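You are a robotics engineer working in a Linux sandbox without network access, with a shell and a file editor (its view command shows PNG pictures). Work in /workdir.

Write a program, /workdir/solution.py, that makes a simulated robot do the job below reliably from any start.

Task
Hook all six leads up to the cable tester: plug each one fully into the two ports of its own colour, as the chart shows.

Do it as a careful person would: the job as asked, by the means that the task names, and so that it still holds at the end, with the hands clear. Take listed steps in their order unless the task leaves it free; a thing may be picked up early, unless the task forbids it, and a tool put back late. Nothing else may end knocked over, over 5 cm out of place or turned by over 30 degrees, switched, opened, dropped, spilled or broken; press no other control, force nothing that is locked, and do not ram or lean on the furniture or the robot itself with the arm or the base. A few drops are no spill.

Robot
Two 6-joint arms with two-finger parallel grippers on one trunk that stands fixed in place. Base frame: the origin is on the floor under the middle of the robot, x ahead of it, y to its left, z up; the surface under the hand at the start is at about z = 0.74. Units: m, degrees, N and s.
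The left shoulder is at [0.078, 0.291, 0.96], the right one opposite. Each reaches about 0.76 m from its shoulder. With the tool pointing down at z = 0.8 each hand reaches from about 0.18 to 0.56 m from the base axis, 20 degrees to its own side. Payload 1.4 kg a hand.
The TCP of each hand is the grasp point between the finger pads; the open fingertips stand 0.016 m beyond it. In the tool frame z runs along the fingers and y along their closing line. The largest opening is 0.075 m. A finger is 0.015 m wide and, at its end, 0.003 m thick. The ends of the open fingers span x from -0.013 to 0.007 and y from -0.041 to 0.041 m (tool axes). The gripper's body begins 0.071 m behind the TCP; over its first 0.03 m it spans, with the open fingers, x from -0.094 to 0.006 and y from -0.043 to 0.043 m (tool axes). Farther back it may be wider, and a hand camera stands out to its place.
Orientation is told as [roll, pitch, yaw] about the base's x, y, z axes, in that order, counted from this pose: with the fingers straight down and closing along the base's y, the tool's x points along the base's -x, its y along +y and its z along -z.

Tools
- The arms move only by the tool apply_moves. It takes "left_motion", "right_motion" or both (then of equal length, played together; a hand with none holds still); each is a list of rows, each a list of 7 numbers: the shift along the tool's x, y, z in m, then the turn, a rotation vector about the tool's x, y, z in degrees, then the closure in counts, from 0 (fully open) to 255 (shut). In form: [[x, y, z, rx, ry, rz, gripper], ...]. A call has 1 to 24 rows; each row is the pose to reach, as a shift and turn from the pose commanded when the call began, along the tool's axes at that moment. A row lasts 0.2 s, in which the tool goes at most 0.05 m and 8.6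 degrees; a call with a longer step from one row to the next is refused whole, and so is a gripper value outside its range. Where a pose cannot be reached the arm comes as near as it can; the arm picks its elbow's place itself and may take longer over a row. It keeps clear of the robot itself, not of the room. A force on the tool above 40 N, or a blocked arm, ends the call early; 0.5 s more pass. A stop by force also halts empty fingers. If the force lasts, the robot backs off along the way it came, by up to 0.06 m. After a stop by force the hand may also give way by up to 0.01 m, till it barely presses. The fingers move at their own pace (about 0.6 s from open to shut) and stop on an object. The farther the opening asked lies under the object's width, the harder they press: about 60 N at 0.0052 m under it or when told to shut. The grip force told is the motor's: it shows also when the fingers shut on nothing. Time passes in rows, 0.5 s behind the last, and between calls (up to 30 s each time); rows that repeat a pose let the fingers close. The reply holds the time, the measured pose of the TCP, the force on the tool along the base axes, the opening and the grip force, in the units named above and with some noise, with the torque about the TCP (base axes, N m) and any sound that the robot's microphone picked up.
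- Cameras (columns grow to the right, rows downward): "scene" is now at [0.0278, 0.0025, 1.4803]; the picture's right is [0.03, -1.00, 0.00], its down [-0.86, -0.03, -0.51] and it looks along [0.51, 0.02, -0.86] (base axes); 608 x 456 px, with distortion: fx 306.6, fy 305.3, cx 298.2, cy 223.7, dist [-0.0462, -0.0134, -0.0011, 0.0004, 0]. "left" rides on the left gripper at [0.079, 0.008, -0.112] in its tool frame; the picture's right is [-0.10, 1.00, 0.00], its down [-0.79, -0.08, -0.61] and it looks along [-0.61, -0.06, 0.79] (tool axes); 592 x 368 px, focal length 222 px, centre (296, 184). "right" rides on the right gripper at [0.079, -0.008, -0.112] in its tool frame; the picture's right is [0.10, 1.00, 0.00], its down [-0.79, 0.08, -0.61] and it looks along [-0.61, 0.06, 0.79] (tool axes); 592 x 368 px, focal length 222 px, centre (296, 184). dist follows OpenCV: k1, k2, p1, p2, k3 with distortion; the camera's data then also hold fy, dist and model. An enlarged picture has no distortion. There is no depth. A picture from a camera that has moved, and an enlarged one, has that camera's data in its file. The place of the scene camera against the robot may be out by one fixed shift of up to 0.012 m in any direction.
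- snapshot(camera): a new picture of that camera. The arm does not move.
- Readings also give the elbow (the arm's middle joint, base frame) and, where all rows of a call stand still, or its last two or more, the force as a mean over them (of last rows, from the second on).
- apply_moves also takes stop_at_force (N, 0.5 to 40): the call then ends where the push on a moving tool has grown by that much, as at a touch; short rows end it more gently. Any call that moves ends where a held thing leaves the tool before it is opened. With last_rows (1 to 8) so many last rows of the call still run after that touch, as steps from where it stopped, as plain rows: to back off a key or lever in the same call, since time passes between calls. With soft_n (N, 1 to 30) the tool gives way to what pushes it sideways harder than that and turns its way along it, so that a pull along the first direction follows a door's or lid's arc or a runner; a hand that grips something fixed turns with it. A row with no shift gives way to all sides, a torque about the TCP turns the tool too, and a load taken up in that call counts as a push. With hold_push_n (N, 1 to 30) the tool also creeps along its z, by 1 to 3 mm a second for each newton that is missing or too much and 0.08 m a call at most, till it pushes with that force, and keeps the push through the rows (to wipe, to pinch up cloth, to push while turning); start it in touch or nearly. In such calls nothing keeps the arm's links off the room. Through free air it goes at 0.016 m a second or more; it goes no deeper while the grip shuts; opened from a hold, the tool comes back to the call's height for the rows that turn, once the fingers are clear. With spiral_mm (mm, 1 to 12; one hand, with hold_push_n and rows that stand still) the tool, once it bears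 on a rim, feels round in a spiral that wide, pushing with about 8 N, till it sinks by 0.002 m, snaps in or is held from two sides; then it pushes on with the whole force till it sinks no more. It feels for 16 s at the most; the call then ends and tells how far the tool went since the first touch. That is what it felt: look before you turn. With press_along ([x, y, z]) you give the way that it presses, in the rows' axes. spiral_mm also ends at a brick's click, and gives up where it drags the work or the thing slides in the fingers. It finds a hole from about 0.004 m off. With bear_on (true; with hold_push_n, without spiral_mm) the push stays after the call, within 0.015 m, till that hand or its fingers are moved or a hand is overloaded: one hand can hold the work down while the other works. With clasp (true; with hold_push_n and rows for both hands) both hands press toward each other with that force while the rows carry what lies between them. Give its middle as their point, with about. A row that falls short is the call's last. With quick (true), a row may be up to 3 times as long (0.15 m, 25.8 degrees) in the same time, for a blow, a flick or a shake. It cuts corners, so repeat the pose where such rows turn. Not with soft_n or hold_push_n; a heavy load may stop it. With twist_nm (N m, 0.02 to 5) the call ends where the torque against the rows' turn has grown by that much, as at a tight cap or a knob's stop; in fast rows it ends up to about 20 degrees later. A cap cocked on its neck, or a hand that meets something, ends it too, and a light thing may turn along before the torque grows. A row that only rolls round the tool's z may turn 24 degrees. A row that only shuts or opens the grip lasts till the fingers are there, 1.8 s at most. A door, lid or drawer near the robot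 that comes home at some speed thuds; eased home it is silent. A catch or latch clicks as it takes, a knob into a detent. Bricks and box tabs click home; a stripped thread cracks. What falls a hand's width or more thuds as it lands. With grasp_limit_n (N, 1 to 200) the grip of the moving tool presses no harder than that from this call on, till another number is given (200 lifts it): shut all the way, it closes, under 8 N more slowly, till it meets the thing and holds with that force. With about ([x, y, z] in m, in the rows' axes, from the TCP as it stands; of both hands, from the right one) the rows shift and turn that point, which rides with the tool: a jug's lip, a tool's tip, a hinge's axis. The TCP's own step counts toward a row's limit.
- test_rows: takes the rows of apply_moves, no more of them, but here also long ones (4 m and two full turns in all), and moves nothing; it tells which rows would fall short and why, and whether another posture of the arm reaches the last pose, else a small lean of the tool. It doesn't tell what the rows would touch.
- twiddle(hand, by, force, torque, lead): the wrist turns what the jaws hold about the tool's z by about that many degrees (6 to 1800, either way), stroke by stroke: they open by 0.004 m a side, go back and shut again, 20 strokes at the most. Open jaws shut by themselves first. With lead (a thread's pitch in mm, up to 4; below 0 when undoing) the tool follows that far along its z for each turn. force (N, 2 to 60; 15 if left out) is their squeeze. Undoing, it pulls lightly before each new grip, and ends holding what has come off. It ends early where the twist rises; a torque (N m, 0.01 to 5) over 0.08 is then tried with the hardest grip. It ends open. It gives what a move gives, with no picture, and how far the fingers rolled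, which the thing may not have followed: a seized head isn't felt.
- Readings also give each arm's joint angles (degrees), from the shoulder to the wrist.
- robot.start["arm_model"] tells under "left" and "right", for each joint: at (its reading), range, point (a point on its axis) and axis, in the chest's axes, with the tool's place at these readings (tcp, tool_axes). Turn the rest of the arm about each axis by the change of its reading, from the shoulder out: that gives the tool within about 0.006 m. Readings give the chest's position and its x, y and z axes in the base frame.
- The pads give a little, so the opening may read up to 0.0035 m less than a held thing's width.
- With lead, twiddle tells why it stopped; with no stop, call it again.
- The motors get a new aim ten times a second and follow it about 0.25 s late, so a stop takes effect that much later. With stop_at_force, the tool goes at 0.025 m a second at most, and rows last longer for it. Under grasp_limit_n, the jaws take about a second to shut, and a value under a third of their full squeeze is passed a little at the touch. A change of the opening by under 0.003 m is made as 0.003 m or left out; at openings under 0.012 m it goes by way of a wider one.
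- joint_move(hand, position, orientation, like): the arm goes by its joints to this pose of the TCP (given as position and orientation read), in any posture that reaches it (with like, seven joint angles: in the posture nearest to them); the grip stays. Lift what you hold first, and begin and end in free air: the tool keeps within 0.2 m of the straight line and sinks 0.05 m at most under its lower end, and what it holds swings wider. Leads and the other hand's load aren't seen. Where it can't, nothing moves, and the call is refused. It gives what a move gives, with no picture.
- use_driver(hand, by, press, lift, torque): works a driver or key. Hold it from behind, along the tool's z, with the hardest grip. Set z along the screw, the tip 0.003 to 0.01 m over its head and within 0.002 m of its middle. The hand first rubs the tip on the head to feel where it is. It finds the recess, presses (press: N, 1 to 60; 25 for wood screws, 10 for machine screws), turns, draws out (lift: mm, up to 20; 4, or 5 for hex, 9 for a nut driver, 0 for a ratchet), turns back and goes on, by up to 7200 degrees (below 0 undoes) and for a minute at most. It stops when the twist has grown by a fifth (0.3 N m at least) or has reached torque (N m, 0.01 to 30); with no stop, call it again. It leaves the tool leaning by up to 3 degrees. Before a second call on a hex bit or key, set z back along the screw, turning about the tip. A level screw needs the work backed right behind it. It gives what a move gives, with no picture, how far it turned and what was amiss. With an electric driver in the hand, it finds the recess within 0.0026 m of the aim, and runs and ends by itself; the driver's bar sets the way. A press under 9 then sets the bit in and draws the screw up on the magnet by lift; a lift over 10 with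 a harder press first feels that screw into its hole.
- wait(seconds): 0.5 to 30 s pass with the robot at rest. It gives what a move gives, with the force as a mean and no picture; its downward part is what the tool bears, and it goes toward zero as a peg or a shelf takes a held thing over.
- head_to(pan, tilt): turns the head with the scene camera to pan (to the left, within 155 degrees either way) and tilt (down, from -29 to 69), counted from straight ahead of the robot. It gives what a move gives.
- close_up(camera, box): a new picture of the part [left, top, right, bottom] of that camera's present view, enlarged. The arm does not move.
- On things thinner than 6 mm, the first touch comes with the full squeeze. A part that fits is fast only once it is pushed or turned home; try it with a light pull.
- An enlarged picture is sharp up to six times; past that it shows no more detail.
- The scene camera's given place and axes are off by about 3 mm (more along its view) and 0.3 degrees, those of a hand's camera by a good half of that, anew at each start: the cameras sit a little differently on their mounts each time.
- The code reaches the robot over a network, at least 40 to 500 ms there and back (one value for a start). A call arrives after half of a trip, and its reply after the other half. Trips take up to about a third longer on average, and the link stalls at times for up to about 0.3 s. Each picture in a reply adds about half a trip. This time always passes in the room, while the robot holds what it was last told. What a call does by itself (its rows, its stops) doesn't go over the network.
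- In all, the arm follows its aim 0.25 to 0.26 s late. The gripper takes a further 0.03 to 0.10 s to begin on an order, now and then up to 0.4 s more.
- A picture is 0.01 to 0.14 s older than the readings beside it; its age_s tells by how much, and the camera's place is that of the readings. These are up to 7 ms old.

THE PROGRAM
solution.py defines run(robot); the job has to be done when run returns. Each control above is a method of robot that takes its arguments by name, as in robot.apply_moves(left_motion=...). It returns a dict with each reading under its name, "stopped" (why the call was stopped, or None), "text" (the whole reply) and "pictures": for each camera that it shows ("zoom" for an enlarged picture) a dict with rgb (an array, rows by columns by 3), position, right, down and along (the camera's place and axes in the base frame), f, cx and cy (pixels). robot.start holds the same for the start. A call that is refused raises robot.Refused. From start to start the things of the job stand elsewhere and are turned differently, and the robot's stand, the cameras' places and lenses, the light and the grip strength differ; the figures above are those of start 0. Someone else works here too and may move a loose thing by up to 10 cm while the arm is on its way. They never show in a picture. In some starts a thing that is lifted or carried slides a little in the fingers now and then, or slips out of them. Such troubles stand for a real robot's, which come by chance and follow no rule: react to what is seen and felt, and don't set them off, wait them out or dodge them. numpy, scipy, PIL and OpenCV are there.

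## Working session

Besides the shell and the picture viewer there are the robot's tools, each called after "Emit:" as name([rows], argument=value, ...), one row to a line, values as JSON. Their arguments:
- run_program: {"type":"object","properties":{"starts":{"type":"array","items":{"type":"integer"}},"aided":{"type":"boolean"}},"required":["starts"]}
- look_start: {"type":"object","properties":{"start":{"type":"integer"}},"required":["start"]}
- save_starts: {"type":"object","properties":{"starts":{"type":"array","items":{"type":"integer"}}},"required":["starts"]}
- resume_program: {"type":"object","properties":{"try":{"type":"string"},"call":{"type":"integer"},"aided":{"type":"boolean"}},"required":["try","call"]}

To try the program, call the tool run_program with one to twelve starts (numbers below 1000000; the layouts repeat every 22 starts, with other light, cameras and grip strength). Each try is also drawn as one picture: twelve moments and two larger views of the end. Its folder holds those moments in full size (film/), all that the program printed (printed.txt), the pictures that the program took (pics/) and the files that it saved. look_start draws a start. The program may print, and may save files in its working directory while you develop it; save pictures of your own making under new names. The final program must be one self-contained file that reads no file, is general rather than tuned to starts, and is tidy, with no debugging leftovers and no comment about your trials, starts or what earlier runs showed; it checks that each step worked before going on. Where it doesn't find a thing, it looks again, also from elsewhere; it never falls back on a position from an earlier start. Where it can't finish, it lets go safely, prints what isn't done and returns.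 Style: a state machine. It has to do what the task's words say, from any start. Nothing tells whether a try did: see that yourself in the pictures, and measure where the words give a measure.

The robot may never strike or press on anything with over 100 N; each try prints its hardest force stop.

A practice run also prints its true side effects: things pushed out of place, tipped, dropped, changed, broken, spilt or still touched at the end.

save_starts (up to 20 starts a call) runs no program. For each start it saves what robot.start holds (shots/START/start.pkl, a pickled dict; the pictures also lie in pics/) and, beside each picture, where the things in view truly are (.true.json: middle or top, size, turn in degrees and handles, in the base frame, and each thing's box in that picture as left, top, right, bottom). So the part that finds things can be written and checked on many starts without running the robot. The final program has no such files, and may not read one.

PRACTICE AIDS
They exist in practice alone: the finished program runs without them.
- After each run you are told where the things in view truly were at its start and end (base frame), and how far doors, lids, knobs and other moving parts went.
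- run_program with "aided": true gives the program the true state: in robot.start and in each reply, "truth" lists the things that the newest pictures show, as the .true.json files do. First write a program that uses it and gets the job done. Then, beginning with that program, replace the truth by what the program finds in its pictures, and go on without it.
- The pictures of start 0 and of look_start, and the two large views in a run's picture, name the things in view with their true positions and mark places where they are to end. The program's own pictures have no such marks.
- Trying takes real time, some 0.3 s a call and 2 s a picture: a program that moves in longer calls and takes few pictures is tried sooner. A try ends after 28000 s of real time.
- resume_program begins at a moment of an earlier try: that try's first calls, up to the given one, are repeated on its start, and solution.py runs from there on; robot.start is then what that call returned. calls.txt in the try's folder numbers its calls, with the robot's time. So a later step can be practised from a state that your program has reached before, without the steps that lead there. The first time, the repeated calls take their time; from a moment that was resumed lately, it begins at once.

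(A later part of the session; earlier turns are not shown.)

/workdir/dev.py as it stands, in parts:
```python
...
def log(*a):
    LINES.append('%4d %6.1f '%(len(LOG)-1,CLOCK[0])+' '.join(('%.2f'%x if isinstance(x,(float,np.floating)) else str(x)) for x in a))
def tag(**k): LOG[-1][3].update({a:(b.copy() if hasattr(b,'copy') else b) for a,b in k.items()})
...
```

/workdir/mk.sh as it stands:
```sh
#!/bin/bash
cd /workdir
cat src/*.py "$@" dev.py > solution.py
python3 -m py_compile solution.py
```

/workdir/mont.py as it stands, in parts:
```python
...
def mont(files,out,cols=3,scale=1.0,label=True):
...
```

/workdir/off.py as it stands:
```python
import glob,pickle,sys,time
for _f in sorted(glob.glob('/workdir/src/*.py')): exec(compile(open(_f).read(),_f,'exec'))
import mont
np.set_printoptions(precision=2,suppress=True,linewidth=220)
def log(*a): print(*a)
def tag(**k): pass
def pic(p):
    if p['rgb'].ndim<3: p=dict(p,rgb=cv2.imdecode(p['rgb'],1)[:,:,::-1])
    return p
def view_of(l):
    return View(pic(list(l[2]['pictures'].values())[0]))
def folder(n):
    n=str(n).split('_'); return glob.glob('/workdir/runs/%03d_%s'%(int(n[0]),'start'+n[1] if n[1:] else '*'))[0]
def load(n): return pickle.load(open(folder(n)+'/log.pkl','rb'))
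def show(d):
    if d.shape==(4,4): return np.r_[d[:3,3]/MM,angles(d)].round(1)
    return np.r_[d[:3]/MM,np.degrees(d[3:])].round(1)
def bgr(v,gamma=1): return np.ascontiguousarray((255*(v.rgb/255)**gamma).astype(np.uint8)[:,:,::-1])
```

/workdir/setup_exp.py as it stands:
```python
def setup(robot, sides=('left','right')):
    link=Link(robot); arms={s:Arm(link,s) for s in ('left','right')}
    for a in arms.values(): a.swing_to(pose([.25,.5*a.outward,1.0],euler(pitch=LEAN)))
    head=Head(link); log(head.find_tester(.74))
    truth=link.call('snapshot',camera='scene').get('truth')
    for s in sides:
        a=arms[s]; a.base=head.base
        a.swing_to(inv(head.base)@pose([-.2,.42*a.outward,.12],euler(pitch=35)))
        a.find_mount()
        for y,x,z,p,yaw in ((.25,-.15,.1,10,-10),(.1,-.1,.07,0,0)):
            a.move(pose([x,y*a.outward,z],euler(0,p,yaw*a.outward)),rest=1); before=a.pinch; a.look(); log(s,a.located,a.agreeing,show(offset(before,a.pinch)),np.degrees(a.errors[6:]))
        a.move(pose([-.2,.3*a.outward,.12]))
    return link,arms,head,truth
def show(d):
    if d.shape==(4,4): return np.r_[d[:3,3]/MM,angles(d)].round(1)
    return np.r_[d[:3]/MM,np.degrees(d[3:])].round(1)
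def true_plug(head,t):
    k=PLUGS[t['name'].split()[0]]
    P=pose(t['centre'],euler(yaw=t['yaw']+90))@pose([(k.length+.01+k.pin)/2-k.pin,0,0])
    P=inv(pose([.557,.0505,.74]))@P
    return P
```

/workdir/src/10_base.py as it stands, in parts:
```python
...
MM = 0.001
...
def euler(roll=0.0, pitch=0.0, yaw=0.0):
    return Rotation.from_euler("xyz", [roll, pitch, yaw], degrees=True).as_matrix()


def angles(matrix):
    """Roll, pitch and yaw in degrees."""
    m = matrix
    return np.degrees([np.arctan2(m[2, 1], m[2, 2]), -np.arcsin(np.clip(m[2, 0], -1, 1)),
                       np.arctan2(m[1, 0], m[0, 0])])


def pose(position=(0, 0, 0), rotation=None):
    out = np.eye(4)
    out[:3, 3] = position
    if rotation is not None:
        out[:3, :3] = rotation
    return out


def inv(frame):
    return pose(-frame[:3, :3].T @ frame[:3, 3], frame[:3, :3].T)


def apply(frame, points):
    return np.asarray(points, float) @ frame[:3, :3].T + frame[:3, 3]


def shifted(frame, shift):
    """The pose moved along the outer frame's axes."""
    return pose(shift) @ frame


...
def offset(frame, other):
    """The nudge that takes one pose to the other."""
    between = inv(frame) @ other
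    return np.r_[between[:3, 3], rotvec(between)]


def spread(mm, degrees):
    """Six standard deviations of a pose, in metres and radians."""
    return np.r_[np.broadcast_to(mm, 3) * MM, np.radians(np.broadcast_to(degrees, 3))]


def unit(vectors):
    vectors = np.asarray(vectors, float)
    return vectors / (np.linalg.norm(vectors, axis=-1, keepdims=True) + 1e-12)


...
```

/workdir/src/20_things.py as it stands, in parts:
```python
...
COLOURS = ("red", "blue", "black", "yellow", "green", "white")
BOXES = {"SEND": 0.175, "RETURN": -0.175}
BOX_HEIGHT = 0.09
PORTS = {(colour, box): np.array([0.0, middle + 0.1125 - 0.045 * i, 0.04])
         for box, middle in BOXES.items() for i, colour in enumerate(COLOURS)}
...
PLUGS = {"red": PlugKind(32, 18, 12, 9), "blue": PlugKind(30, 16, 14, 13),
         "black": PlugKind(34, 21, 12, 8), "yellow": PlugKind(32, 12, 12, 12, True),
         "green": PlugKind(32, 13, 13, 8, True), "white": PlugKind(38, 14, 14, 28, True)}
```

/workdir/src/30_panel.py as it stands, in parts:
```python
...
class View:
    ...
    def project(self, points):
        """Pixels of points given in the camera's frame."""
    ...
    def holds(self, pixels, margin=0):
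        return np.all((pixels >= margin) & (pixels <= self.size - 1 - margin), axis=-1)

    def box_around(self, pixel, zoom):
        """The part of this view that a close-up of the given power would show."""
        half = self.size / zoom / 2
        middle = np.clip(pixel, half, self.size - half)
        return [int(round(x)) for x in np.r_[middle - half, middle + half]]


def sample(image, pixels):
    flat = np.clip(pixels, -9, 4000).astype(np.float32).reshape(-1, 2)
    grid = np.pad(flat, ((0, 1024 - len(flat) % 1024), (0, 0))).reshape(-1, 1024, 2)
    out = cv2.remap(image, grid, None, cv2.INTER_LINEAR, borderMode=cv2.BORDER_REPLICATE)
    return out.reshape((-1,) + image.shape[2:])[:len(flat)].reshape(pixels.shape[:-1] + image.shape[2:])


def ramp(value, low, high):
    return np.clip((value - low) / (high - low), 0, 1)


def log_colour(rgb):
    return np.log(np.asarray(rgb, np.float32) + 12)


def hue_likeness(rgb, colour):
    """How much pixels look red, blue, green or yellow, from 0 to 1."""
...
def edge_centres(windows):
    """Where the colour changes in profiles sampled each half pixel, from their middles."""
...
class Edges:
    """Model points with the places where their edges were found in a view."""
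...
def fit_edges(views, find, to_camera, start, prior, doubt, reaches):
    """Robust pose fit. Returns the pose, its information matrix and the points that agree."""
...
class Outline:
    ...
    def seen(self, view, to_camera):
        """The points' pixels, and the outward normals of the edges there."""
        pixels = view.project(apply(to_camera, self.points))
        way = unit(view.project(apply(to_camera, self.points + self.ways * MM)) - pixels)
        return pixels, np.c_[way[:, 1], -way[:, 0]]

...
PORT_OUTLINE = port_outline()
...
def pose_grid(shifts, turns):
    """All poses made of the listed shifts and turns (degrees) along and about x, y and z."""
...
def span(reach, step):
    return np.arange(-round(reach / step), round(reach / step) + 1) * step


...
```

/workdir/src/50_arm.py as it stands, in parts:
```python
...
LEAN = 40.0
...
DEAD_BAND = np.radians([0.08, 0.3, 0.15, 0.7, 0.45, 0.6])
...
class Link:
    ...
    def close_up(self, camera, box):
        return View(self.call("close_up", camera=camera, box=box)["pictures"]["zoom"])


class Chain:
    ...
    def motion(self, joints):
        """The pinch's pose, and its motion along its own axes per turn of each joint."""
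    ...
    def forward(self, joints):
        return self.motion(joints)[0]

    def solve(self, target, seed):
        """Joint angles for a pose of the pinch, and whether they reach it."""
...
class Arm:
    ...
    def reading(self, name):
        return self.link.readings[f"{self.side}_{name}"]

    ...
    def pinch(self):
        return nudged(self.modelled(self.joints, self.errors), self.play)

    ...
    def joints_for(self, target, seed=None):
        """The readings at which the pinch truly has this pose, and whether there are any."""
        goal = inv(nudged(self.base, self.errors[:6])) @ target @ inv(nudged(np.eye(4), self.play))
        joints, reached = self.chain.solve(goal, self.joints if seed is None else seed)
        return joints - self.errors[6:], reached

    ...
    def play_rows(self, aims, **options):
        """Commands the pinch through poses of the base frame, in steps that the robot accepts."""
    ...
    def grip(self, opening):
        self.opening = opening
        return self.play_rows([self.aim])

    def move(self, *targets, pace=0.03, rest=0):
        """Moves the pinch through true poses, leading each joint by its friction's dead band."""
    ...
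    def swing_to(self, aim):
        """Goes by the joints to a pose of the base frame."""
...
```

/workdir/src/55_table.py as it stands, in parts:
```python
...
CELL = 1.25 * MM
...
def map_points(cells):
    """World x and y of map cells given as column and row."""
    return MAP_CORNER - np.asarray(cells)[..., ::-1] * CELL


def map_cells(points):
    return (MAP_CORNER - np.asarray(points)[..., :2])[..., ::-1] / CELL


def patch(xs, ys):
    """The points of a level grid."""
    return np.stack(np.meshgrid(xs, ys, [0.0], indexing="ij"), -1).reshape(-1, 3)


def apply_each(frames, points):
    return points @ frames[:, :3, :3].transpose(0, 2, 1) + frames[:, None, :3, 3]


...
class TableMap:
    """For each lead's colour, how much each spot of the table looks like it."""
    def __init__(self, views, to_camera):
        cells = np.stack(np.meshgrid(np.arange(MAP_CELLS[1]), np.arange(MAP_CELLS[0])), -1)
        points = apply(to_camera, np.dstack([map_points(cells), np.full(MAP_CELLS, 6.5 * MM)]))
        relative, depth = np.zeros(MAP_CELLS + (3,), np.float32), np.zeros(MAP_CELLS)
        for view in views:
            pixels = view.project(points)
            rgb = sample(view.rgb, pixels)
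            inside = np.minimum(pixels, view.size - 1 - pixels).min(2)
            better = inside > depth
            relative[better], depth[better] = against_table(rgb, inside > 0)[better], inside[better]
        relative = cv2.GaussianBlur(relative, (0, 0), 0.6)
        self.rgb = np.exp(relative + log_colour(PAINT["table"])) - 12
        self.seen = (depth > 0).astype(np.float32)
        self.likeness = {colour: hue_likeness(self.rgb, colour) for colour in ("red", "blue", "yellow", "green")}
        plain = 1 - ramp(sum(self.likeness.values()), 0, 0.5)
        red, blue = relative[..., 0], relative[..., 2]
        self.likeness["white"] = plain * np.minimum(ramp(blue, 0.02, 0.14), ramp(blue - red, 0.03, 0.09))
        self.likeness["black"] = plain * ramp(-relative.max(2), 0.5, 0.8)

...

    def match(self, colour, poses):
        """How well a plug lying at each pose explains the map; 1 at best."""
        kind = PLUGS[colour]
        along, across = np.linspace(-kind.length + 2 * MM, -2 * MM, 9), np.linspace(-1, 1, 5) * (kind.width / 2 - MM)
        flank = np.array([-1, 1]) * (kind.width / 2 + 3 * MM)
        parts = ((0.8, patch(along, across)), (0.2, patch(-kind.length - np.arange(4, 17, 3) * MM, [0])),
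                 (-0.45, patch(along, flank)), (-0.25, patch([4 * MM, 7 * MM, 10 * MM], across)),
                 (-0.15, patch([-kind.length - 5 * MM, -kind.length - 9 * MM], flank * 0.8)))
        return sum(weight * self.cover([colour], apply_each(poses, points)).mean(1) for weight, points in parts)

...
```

View /workdir/v/a.png

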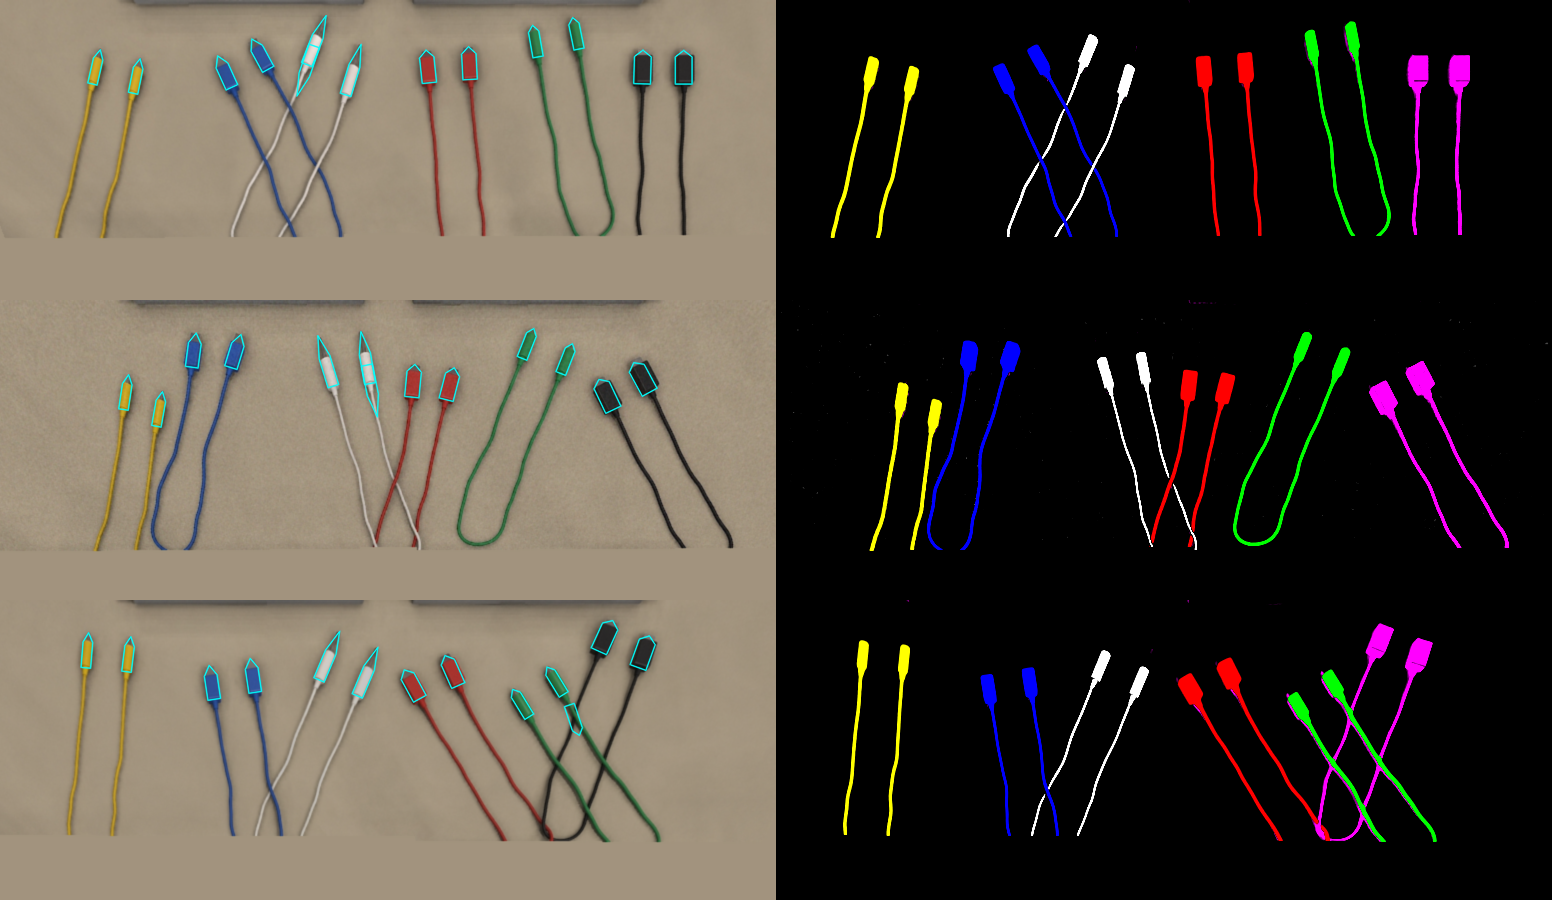

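```bash
cd /workdir && python3 - <<'E'
s=open('src/55_table.py').read()
a=s.index("    def match(self")
s=s[:a]+'''    def as_seen(self, kind, middles):
        """The frames of plugs with these middles, stretched as the slanting view stretches them."""
        ray = middles[0, :3, 3] - self.camera
        slant = np.abs(ray @ middles[:, :3, :2] / ray[2])
        wider = np.hypot(1, slant[:, 1]) if kind.is_round else 1 + 0.8 * slant[:, 1] * kind.height / kind.width
        frames = middles.copy()
        frames[:, :3, :2] *= np.c_[1 + 0.7 * slant[:, 0] * kind.height / kind.length, wider][:, None]
        return frames @ pose(-kind.middle)

    def match(self, likeness, kind, middles):
        """How well a plug lying at each of these poses explains the map; 1 at best."""
        frames = self.as_seen(kind, middles)

        def look(xs, ys):
            return sample(likeness, map_cells(apply_each(frames, patch(xs, ys)))).reshape(-1, len(xs), len(ys))

        along, behind = np.linspace(1.5 * MM - kind.length, -1.5 * MM, 9), -kind.length - np.arange(4, 17, 3) * MM
        across, flanks = np.array([-1, 0, 1]) * (kind.width / 2 - MM), np.array([-1, 1]) * (kind.width / 2 + 2 * MM)
        body = look(along, across)
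        return (0.5 * body.min(2).mean(1) + 0.3 * body.mean((1, 2)) + 0.2 * look(behind, [0]).mean((1, 2))
                - 0.4 * look(along, flanks).mean((1, 2)) - 0.3 * look([2 * MM, 5 * MM, 9 * MM], across).mean((1, 2))
                - 0.15 * look(behind[:2], 0.85 * flanks).mean((1, 2)))

    def plugs(self, colour):
        """Poses of the plugs of this colour that lie on the table, the clearest first."""
        kind, likeness, found = PLUGS[colour], self.likeness[colour].copy(), []
        for _ in range(5):
            _, thickest, _, cell = cv2.minMaxLoc(cv2.GaussianBlur(likeness, (0, 0), 5 * MM / CELL))
            if thickest < 0.4:
                break
            middle = pose([*map_points(cell), kind.height / 2])
            for grid in (pose_grid([span(0.012, 0.003), span(0.012, 0.003), 0], [0, 0, span(90, 10)]),
                         pose_grid([span(0.007, 0.001), span(0.002, 0.0005), 0],
                                   [0, 0, np.r_[span(9, 1.5), 180 + span(9, 1.5)]])):
                scores = self.match(likeness, kind, middle @ grid)
                middle = middle @ grid[np.argmax(scores)]
            corners = patch([-1, 1], [-1, 1])[[0, 1, 3, 2]] * [kind.length / 2 + 6 * MM, kind.width / 2 + 4 * MM, 0]
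            cv2.fillConvexPoly(likeness, map_cells(apply(middle, corners)).round().astype(np.int32), 0)
            found.append((scores.max(), middle @ pose(-kind.middle)))
        return sorted((entry for entry in found if entry[0] > 0.35), key=lambda entry: -entry[0])


'''
s=s.replace("        self.seen = (depth","        self.camera = inv(to_camera)[:3, 3]\n        self.seen = (depth")
open('src/55_table.py','w').write(s)
s=open('src/60_head.py').read()
s+='''    def survey(self):
        to_camera = inv(self.base @ self.view.read)
        return TableMap([self.link.close_up("scene", self.view.box_around(
            self.view.project(apply(to_camera, [-0.125, y, 0])), 3.0)) for y in (0.3, 0, -0.3)], to_camera)


'''
open('src/60_head.py','w').write(s)
E
python3 t1.py
```

```text
0 0.3 0.5 red 0.91 0.86 | blu 0.84 0.83 | bla 0.92 0.88 | yel 0.89 0.89 | gre 0.86 0.86 | whi 0.73 0.67 [ 5.83 -0.99  1.35] [1.67 1.43 1.17]
1 0.3 0.5 red 0.81 0.80 | blu 0.87 0.85 | bla 0.89 0.88 | yel 0.91 0.90 | gre 0.86 0.85 | whi 0.67 0.67 [0.   2.85 0.3 ] [2.47 0.59 1.87]
2 0.3 0.5 red 0.82 0.82 | blu 0.95 0.93 | bla 0.84 0.83 | yel 0.91 0.89 | gre 0.89 0.88 | whi 0.72 0.68 [-4.66 -3.47 -0.85] [1.61 1.29 1.36]
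3 0.3 0.5 red 0.94 0.88 | blu 0.78 0.74 | bla 0.80 0.80 | yel 0.89 0.89 | gre 0.86 0.85 | whi 0.68 0.68 [2.28 0.73 0.  ] [1.23 1.36 1.72]
4 0.3 0.5 red 0.76 0.76 | blu 0.84 0.77 | bla 0.85 0.84 | yel 0.91 0.91 | gre 0.86 0.84 | whi 0.59 0.57 [ 0.55  0.38 -0.75] [3.12 0.42 0.82]
5 0.2 0.5 red 0.89 0.82 | blu 0.94 0.83 | bla 0.82 0.80 | yel 0.89 0.88 | gre 0.86 0.85 | whi 0.79 0.73 [-2.52 -3.08 -0.4 ] [1.61 1.17 1.27]
6 0.2 0.5 red 0.95 0.94 | blu 0.82 0.80 | bla 0.90 0.89 | yel 0.92 0.90 | gre 0.87 0.87 | whi 0.72 0.71 [3.46 6.53 0.65] [1.27 1.49 1.38]
7 0.3 0.5 red 0.93 0.92 | blu 0.74 0.73 | bla 0.79 0.77 | yel 0.92 0.91 | gre 0.85 0.84 | whi 0.64 0.63 [ 4.27 -5.24  0.6 ] [1.55 1.58 1.31]
8 0.3 0.5 red 0.90 0.85 | blu 0.72 0.68 | bla 0.67 0.59 | yel 0.89 0.89 | gre 0.88 0.88 | whi 0.70 0.70 [-3.78 -0.62 -0.35] [2.17 0.95 1.33]
9 0.3 0.5 red 0.95 0.92 | blu 0.86 0.85 | bla 0.78 0.78 | yel 0.88 0.87 | gre 0.86 0.86 | whi 0.71 0.68 [2.97 4.69 0.25] [2.43 1.14 1.08]
10 0.2 0.6 red 0.82 0.80 | blu 0.94 0.89 | bla 0.79 0.75 | yel 0.89 0.86 | gre 0.90 0.89 | whi 0.70 0.69 [-0.62  2.96  0.05] [2.44 0.79 0.91]
```

```bash
cd /workdir && cat > src/40_plug.py <<'E'
# --------------------------------------------------------------------------
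# A plug's pose from its outline in a hand camera's picture
# --------------------------------------------------------------------------

def inside(polygon, pixels, margin):
    hull = cv2.convexHull(polygon.astype(np.float32))
    return np.array([cv2.pointPolygonTest(hull, (float(x), float(y)), True) > -margin for x, y in pixels])


class Silhouette:
    """The outline of a plug's body."""

    def __init__(self, colour):
        self.colour, self.kind = colour, PLUGS[colour]

    def rim(self, view, to_camera):
        """Model points spread evenly along the outline, their pixels and outward normals."""
        pixels = view.project(apply(to_camera, self.kind.body))
        hull = cv2.convexHull(pixels.astype(np.float32), returnPoints=False)[:, 0]
        hull = np.r_[hull, hull[0]]
        sides = np.diff(pixels[hull], axis=0)
        run = np.r_[0, np.cumsum(np.linalg.norm(sides, axis=1))]
        places = (np.arange(96) + 0.5) / 96 * run[-1]
        points = np.stack([np.interp(places, run, column) for column in self.kind.body[hull].T], 1)
        way = unit(sides[np.searchsorted(run, places) - 1])
        pixels = view.project(apply(to_camera, points))
        tail = np.vstack([self.kind.sleeve, self.kind.sleeve - [0.015, 0, 0]])
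        free = ~inside(view.project(apply(to_camera, tail)), pixels, 2)
        return points[free], pixels[free], np.c_[way[:, 1], -way[:, 0]][free]

    def contrast(self, inner, outer):
        """How much two colours look like the plug and something else next to it, from 0 to 1."""
        if self.colour not in ("black", "white"):
            return np.maximum(hue_likeness(inner, self.colour) - hue_likeness(outer, self.colour), 0)
        inner, outer = log_colour(inner), log_colour(outer)
        step = (outer - inner).max(-1) if self.colour == "black" else (inner - outer).max(-1)
        return ramp(step, 0.05, 0.45) * (1 - ramp(np.ptp(inner, axis=-1), 0.25, 0.4))

    def find(self, view, to_camera, reach):
        points, pixels, normals = self.rim(view, to_camera)
        along = np.arange(-reach - 3, reach + 3.01, 0.5)
        profile = sample(view.rgb, pixels[:, None] + along[None, :, None] * normals[:, None])
        end = len(along) - 6
        inner, outer = (sum(profile[:, 6 + k:end + k] for k in side * np.array([2, 3, 4, 5])) / 4 for side in (-1, 1))
        sharp = np.linalg.norm(log_colour(inner) - log_colour(outer), axis=-1)
        score = self.contrast(inner, outer)
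        keep = np.flatnonzero((score.max(1) > 0.3) & view.holds(pixels, 4))
        best = (score * sharp).argmax(1)[keep]
        place = along[best + 6] + edge_centres(profile[keep[:, None], best[:, None] + np.arange(13)])
        return Edges(view, points[keep], pixels[keep] + place[:, None] * normals[keep], normals[keep],
                     score.max(1)[keep])


E
cat > t2.py <<'E'
from off import *
L=load(8); S=Silhouette('blue'); ims=[]
for i,l in enumerate(L):
    if 'mount' not in l[3] or i<21: continue
    v=view_of(l); m=l[3]['mount']; H=pose([.018,0,.0046])
    H,info,ag=fit_edges([v],S.find,lambda p:inv(m)@p,H,H,spread([5,.5,4],[1,8,1]),(16,8,4,2))
    print(i,show(H),len(ag),'tip',apply(H,[.013,0,0])*1000,'world',(apply(l[3]['pinch']@H,[.013,0,0])-PORTS['blue','SEND'])*1000)
    if i in (21,36):
        im=cv2.resize(bgr(v,.7),None,fx=3,fy=3); e=S.find(v,inv(m)@H,2)
        for p in S.rim(v,inv(m)@H)[1]: cv2.circle(im,tuple((p*3+1).round().astype(int)),2,(0,255,255),-1)
        for p in e.found: cv2.circle(im,tuple((p*3+1).round().astype(int)),2,(0,0,255),-1)
        ims.append(im[250:850,550:1250][::-1,::-1])
mont.mont(ims,'v/a.png',2,1)
E
python3 t2.py
```

```text
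21 [22.  -0.1  1.4 -0.2  0.5  0.1] 53 tip [35.02 -0.03  1.32] world [-55.53 -63.13 -36.19]
24 [22.2 -0.6  1.5 -0.4 -0.1 -0.9] 49 tip [35.24 -0.78  1.58] world [-26.55  -5.67  -3.78]
27 [21.1 -0.5  1.6 -0.1  0.5 -1. ] 55 tip [34.13 -0.7   1.54] world [-10.14   1.09  -3.99]
30 [21.  -0.3  1.7 -0.1  0.6 -0.7] 54 tip [34.04 -0.51  1.53] world [-3.57  1.17 -4.83]
33 [22.2 -0.4  1.4 -0.1 -0.  -0.5] 53 tip [35.16 -0.53  1.39] world [-0.87  0.8  -4.1 ]
36 [22.3 -0.3  1.3  0.1  0.1 -0.3] 50 tip [35.35 -0.37  1.32] world [-0.43 -0.23 -4.59]
39 [22.2 -0.4  1.4  0.1  0.2 -0.4] 47 tip [35.22 -0.44  1.33] world [ 1.8  -1.36 -5.54]
42 [22.2 -0.4  1.4  0.2 -0.1 -0.4] 53 tip [35.21 -0.47  1.41] world [ 1.78 -1.41 -6.93]
45 [22.2 -0.4  1.4  0.2  0.1 -0.5] 50 tip [35.16 -0.55  1.35] world [ 1.68 -1.49 -9.25]
48 [22.1 -0.4  1.4  0.   0.1 -0.5] 48 tip [35.09 -0.55  1.37] world [  1.62  -1.5  -11.31]
51 [21.9 -0.4  1.5 -0.1  0.3 -0.5] 48 tip [34.88 -0.55  1.39] world [  1.43  -1.54 -13.53]
54 [21.8 -0.5  1.5 -0.2  0.4 -0.8] 48 tip [34.81 -0.71  1.39] world [  1.29  -1.75 -15.38]
57 [21.8 -0.6  4.4 -0.5 -6.3 -0.9] 53 tip [34.74 -0.82  5.78] world [  1.59  -1.92 -12.98]
60 [20.4 -0.4  6.4 -0.4 -9.9 -0.7] 36 tip [33.24 -0.56  8.65] world [  0.41  -1.71 -12.92]
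63 [20.2 -0.5  5.5 -0.1 -7.4 -1. ] 37 tip [33.12 -0.72  7.17] world [  0.14  -1.97 -16.34]
66 [20.5 -0.5  1.8  0.   0.8 -1. ] 51 tip [33.55 -0.72  1.62] world [  0.17  -2.22 -24.77]
69 [20.6 -0.4  1.8 -0.   0.7 -0.8] 54 tip [33.57 -0.6   1.65] world [  0.04  -2.22 -26.9 ]
```

View /workdir/v/a.png

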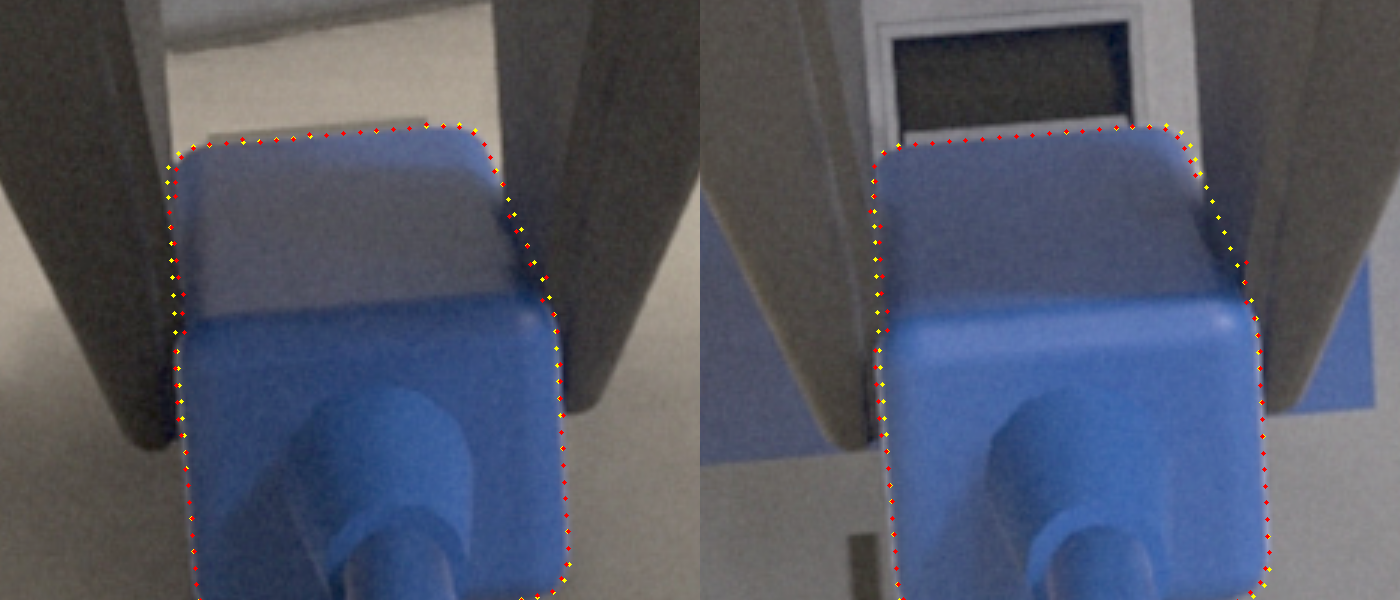

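```bash
cd /workdir && cat > t3.py <<'E'
from off import *
L=load(8); ims=[]
for i in (21,36):
    l=L[i]; v=view_of(l); tc=inv(l[3]['pinch']@l[3]['mount']); im=bgr(v,.7)
    for z in (0,-.003):
        for y in np.arange(.1,.32,.004): cv2.circle(im,tuple(v.project(apply(tc,[0,y,z])).round().astype(int)),1,(0,0,255) if z==0 else (0,255,0),-1)
    for p in PORT_OUTLINE.seen(v,tc)[0]: cv2.circle(im,tuple(p.round().astype(int)),1,(0,255,255),-1)
    ims.append(im[::-1,::-1])
mont.mont(ims,'v/a.png',2,1.3)
for s in range(11):
    L=load(f'9_{s}'); print(show(inv(L[7][3]['base'])))
E
python3 t3.py
```

```text
[561.2  48.2 744.7   0.    0.3   0.1]
[506.6   4.  747.9   0.3   0.1   0.3]
[ 501.1 -153.4  751.4   -0.3    0.4   -0.2]
[559.    0.7 756.   -0.1   0.   -0. ]
[554.8 -99.4 750.   -0.2   0.4   0.2]
[552.7  -3.4 748.8  -0.1   0.3  -0.2]
[560.8   5.7 753.1   0.4   0.   -0.1]
[559.8  44.  754.1  -0.1   0.2  -0.2]
[ 551.4 -100.2  749.6   -0.1    0.3    0.1]
[560.1   4.5 746.9   0.    0.2   0.2]
[ 554.4 -146.8  750.5    0.1    0.4    0.1]
```

View /workdir/v/a.png

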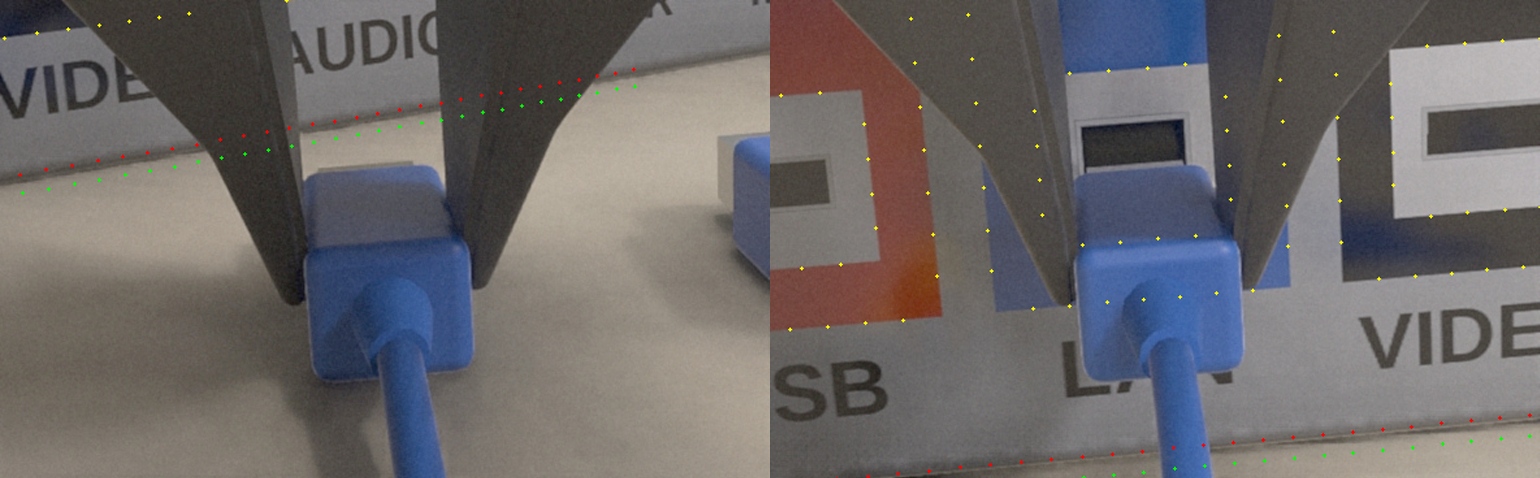

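```bash
cd /workdir && cat > t3.py <<'E'
from off import *
L9=load('9_0'); base=L9[7][3]['base']; views=[view_of(l) for l in L9[7:10]]; M=TableMap(views,inv(base@views[0].read))
PL=[(c,P) for c in COLOURS for _,P in M.plugs(c)]
L=load(8); ims=[]
for i in (18,21,24,36):
    l=L[i]; v=view_of(L[i-1]); m=l[3]['mount']; p=l[3]['pinch']
    f,info,ag=fit_edges([v],PORT_OUTLINE.find,lambda p:inv(p@m),p,p,spread(100,30),(3,2,2))
    print(i,show(p),show(f),show(np.sqrt(np.diag(np.linalg.inv(info))))) 
    tc=inv(f@m); im=cv2.resize(bgr(v,.7),None,fx=3,fy=3,interpolation=cv2.INTER_CUBIC)
    for c,P in PL:
        S=Silhouette(c)
        for q in S.rim(v,tc@P)[1][::2]: cv2.circle(im,tuple((q*3+1).round().astype(int)),1,(255,0,255),-1)
    for q in PORT_OUTLINE.seen(v,tc)[0]: cv2.circle(im,tuple((q*3+1).round().astype(int)),1,(0,255,255),-1)
    for z in (0,.09):
        for y in np.arange(-.318,.32,.01): cv2.circle(im,tuple((v.project(apply(tc,[0,y,z]))*3+1).round().astype(int)),1,(0,0,255),-1)
    if i in (21,): ims.append(im[::-1,::-1][250:900])
print(L[20][2]['pictures']['left'].keys(), {k:v for k,v in L[20][2]['pictures']['left'].items() if k!='rgb'})
print({k:v for k,v in L[21][2]['pictures']['zoom'].items() if k!='rgb'},L[21][1])
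print([ (c,show(P)) for c,P in PL if c=='blue'])
mont.mont(ims,'v/a.png',1,.9)
E
python3 t3.py
```

```text
18 [-89.3 192.5   1.6  -0.   -0.  -21. ] [-89.8 192.5   2.5  -0.2   0.5 -21. ] [0.4 0.2 1.  0.2 0.6 0. ]
21 [-88.1 192.1   2.4   0.1  -0.2 -21.3] [-88.5 192.1   3.2  -0.1   0.3 -21.3] [0.5 0.2 1.  0.2 0.6 0. ]
24 [-61.8 238.2  34.7  -0.3   0.1  -0.9] [-61.6 238.2  34.7  -0.4   0.1  -1. ] [0.2 0.1 0.5 0.  0.5 0.1]
36 [-35.8 242.6  34.1  -0.   -0.    0.1] [-35.8 242.6  34.2  -0.    0.2   0.1] [0.2 0.1 0.3 0.  0.4 0.1]
dict_keys(['position', 'right', 'down', 'along', 'f', 'cx', 'cy', 'age_s', 'rgb']) {'position': array([0.35, 0.3 , 0.79]), 'right': array([0.47, 0.88, 0.07]), 'down': array([ 0.2 , -0.18,  0.96]), 'along': array([ 0.86, -0.44, -0.26]), 'f': 222.5, 'cx': 296.0, 'cy': 184.0, 'age_s': 0.028}
{'position': array([0.35, 0.3 , 0.79]), 'right': array([0.47, 0.88, 0.07]), 'down': array([ 0.2 , -0.18,  0.96]), 'along': array([ 0.86, -0.44, -0.26]), 'f': 1106.4, 'cx': 291.0, 'cy': 293.4, 'age_s': 0.022} {'camera': 'left', 'box': [238, 125, 356, 199]}
[('blue', array([-88.3, 137.7,   7. ,   0. ,  -0. , -18.5])), ('blue', array([-68.7, 186.3,   7. ,   0. ,  -0. , -18.5]))]
```

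View /workdir/v/a.png

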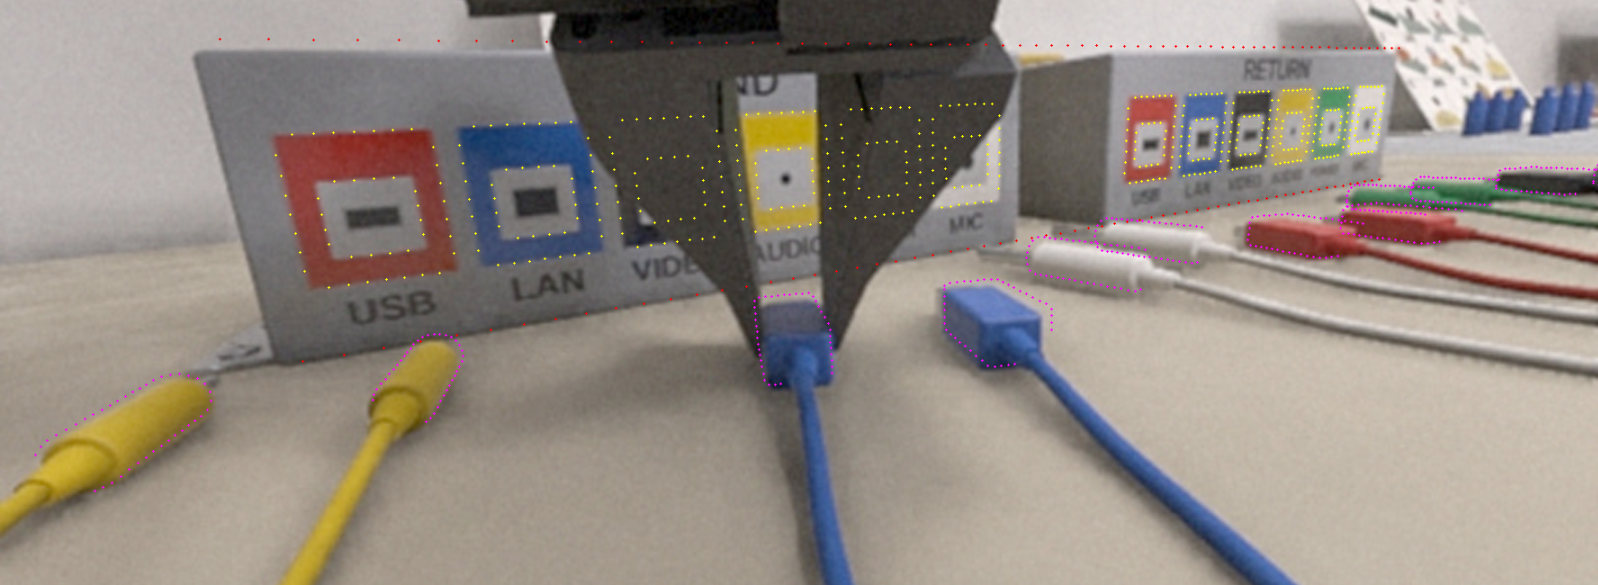

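```bash
cd /workdir && sed -i 's/BOX_HEIGHT = 0.09/BOX_HEIGHT = 0.088/; s/0.045 \* i, 0.04\]/0.045 * i, 0.0415]/' src/20_things.py && cat > exp.py <<'E'
STIFF=np.array([500,500,500,12,12,12.])
def zoom(a,point,power=5,**kw):
    v=a.link.close_up(a.side,a.lens.box_around(a.lens.project(apply(inv(a.mount),point)),power))
    a.joints=a.chain.solve(v.read@inv(a.read_mount),a.joints)[0]
    tag(pinch=a.pinch,mount=a.mount,side=a.side,**kw); return v
def cmd(a): return a.chain.solve(a.aim,a.joints)[0]
def st(a,n):
    log(n,'pinch',show(a.pinch),'lag',np.degrees(cmd(a)-a.joints),'F',a.reading('force'),a.reading('ft_torque'),'%.4f'%a.reading('gripper_width'))
def pick(a,c,P):
    k=PLUGS[c]; S=Silhouette(c)
    grasp=lambda P: pose(apply(P,[-.019,0,.0015-k.height/2]),euler(yaw=angles(P)[2]))
    a.opening=k.width+.016
    a.move(shifted(grasp(P),[0,0,.08]),shifted(grasp(P),[0,0,.025]),rest=1); a.look()
    v=zoom(a,apply(inv(a.pinch)@P,k.middle),4,colour=c,guess=inv(a.pinch)@P,what='table')
    cam=a.camera
    P2,_,ag=fit_edges([v],S.find,lambda p:inv(cam)@p,P,P,spread([4,4,1.5],[1,1,6]),(16,8,4,2)); log('sight',c,show(offset(P,P2)),len(ag))
    if len(ag)>35: P=P2
    a.move(grasp(P),pace=.008,rest=1); a.grip(0); st(a,'shut'); a.look()
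    H=inv(a.pinch)@P; H=pose([H[0,3],0,H[2,3]],euler(pitch=angles(H)[1])); log('held guess',show(H))
    return held(a,c,H)
def held(a,c,H):
    v=zoom(a,[0,0,.005],colour=c,guess=H,what='held')
    H2,_,ag=fit_edges([v],Silhouette(c).find,lambda p:inv(a.mount)@p,H,H,spread([2,.5,2],[1,4,1]),(10,6,4,2)); log('held',show(H2),len(ag),'world',show(a.pinch@H2))
    return H2 if len(ag)>30 else H
def experiment(robot):
    link,arms,head,truth=setup(robot,('left',))
    a=arms['left']; a.swing_to(pose([.25,.5*a.outward,1.0],euler(pitch=LEAN)))
    M=head.survey()
    a.swing_to(inv(head.base)@pose([-.2,.3*a.outward,.12],euler(pitch=10)))
    for c in ('blue',):
        k=PLUGS[c]; P=max((p for _,p in M.plugs(c)),key=lambda p:p[1,3])
        H=pick(a,c,P); port=PORTS[c,'SEND']
        at=lambda gap,dy=0,dz=0: pose(port+[-k.pin-gap,dy,dz])@inv(H)
        tip=lambda: (apply(a.pinch@H,[k.pin,0,0])-port)*1000
        a.move(shifted(a.pinch,[0,0,.05]),at(.025)); a.look(); H=held(a,c,H)
        a.move(at(.004),pace=.006); a.look(); log('tip',tip())
        for i in range(7):
            goal=a.joints_for(at(.003))[0]; miss=goal-a.joints; lag=cmd(a)-a.joints
            new=np.where(miss*lag>0,lag+miss,np.clip(lag+4*miss,-DEAD_BAND-abs(miss),DEAD_BAND+abs(miss)))
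            a.play_rows([a.chain.forward(a.joints+new)]*2); t=tip(); a.look(); log('miss',np.degrees(miss),'lag',np.degrees(lag),'tip',t,tip())
            if i>2 and np.abs(tip()[1:]).max()<.6: break
        held(a,c,H); base=cmd(a)-a.joints; F0=np.array(a.reading('force'))
        def push(depth,force):
            goal=a.joints_for(at(-depth))[0]; J=a.chain.motion(goal)[1]
            f=H[:3,0]*force; tau=J.T@np.r_[f,np.cross(H[:3,3],f)]
            a.play_rows([a.chain.forward(goal+base+tau/STIFF)]*2); st(a,'push %.1f %.1f'%(depth*1000,force)); t=tip()
            er,do,pl=a.errors.copy(),a.doubt.copy(),a.play; a.look(); log('     tip',t,'seen',tip()); zoom(a,[0,0,.005],colour=c,guess=H,what='push'); s=tip(); a.errors,a.doubt,a.play=er,do,pl
            return s
        force=0
        for d in (-1,1,3,5,7,9,10,11,12,13,14):
            s=push(d*MM,force)
            if s[2]<-3: break
            if s[0]<d-1.5 and d>3: force+=3
        if s[0]>3:
            for force in np.arange(force+3,31,4): push(.014,force)
            for force in (15,5,0): push(.013,force)
        else: a.move(at(.02))
        a.grip(k.width+.008); st(a,'open'); a.move(shifted(a.pinch,[-.006,0,.04]),pose([-.2,.4,.15]))
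    a.swing_to(pose([.25,.5*a.outward,1.0],euler(pitch=LEAN))); head.survey()
E
./mk.sh setup_exp.py exp.py
```

```text
(no output)
```

Emit:
run_program(starts=[0], aided=true)

```text
start 0: the program ran to its end; ended at 59 s after 99 calls; force stops 0; side effects: none; picture: runs/010_start0/film.png
truly, at the start (base frame, m): white lead middle [0.341, 0.076, 0.743]; white plug middle [0.49, 0.124, 0.747], turned -81.0 degrees; white plug middle [0.501, 0.073, 0.747], turned -87.0 degrees; yellow lead middle [0.359, 0.368, 0.742]; yellow plug middle [0.507, 0.377, 0.746], turned -97.0 degrees; yellow plug middle [0.501, 0.326, 0.746], turned -97.0 degrees; green lead middle [0.34, -0.122, 0.743]; green plug middle [0.485, -0.103, 0.746], turned -93.0 degrees; green plug middle [0.48, -0.154, 0.746], turned -96.0 degrees; blue lead middle [0.329, 0.268, 0.742]; blue plug middle [0.473, 0.241, 0.747], turned -111.0 degrees; blue plug middle [0.455, 0.192, 0.747], turned -111.0 degrees; red lead middle [0.324, 0.037, 0.743]; red plug middle [0.467, 0.021, 0.746], turned -109.0 degrees; red plug middle [0.457, -0.03, 0.746], turned -104.0 degrees; black lead middle [0.324, -0.186, 0.743]
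truly, at the end (base frame, m): white lead middle [0.341, 0.076, 0.743]; white plug middle [0.49, 0.124, 0.747], turned -81.0 degrees; white plug middle [0.501, 0.073, 0.747], turned -87.0 degrees; yellow lead middle [0.359, 0.368, 0.742]; yellow plug middle [0.507, 0.377, 0.746], turned -97.0 degrees; yellow plug middle [0.501, 0.326, 0.746], turned -97.0 degrees; green lead middle [0.34, -0.122, 0.743]; green plug middle [0.485, -0.103, 0.746], turned -93.0 degrees; green plug middle [0.48, -0.154, 0.746], turned -96.0 degrees; blue lead middle [0.317, 0.275, 0.742]; blue plug middle [0.458, 0.296, 0.747], turned -96.0 degrees; blue plug middle [0.455, 0.193, 0.747], turned -117.0 degrees; red lead middle [0.324, 0.037, 0.743]; red plug middle [0.467, 0.021, 0.746], turned -109.0 degrees; red plug middle [0.457, -0.03, 0.746], turned -104.0 degrees; black lead middle [0.324, -0.186, 0.743]
real 80 cpu 3
```

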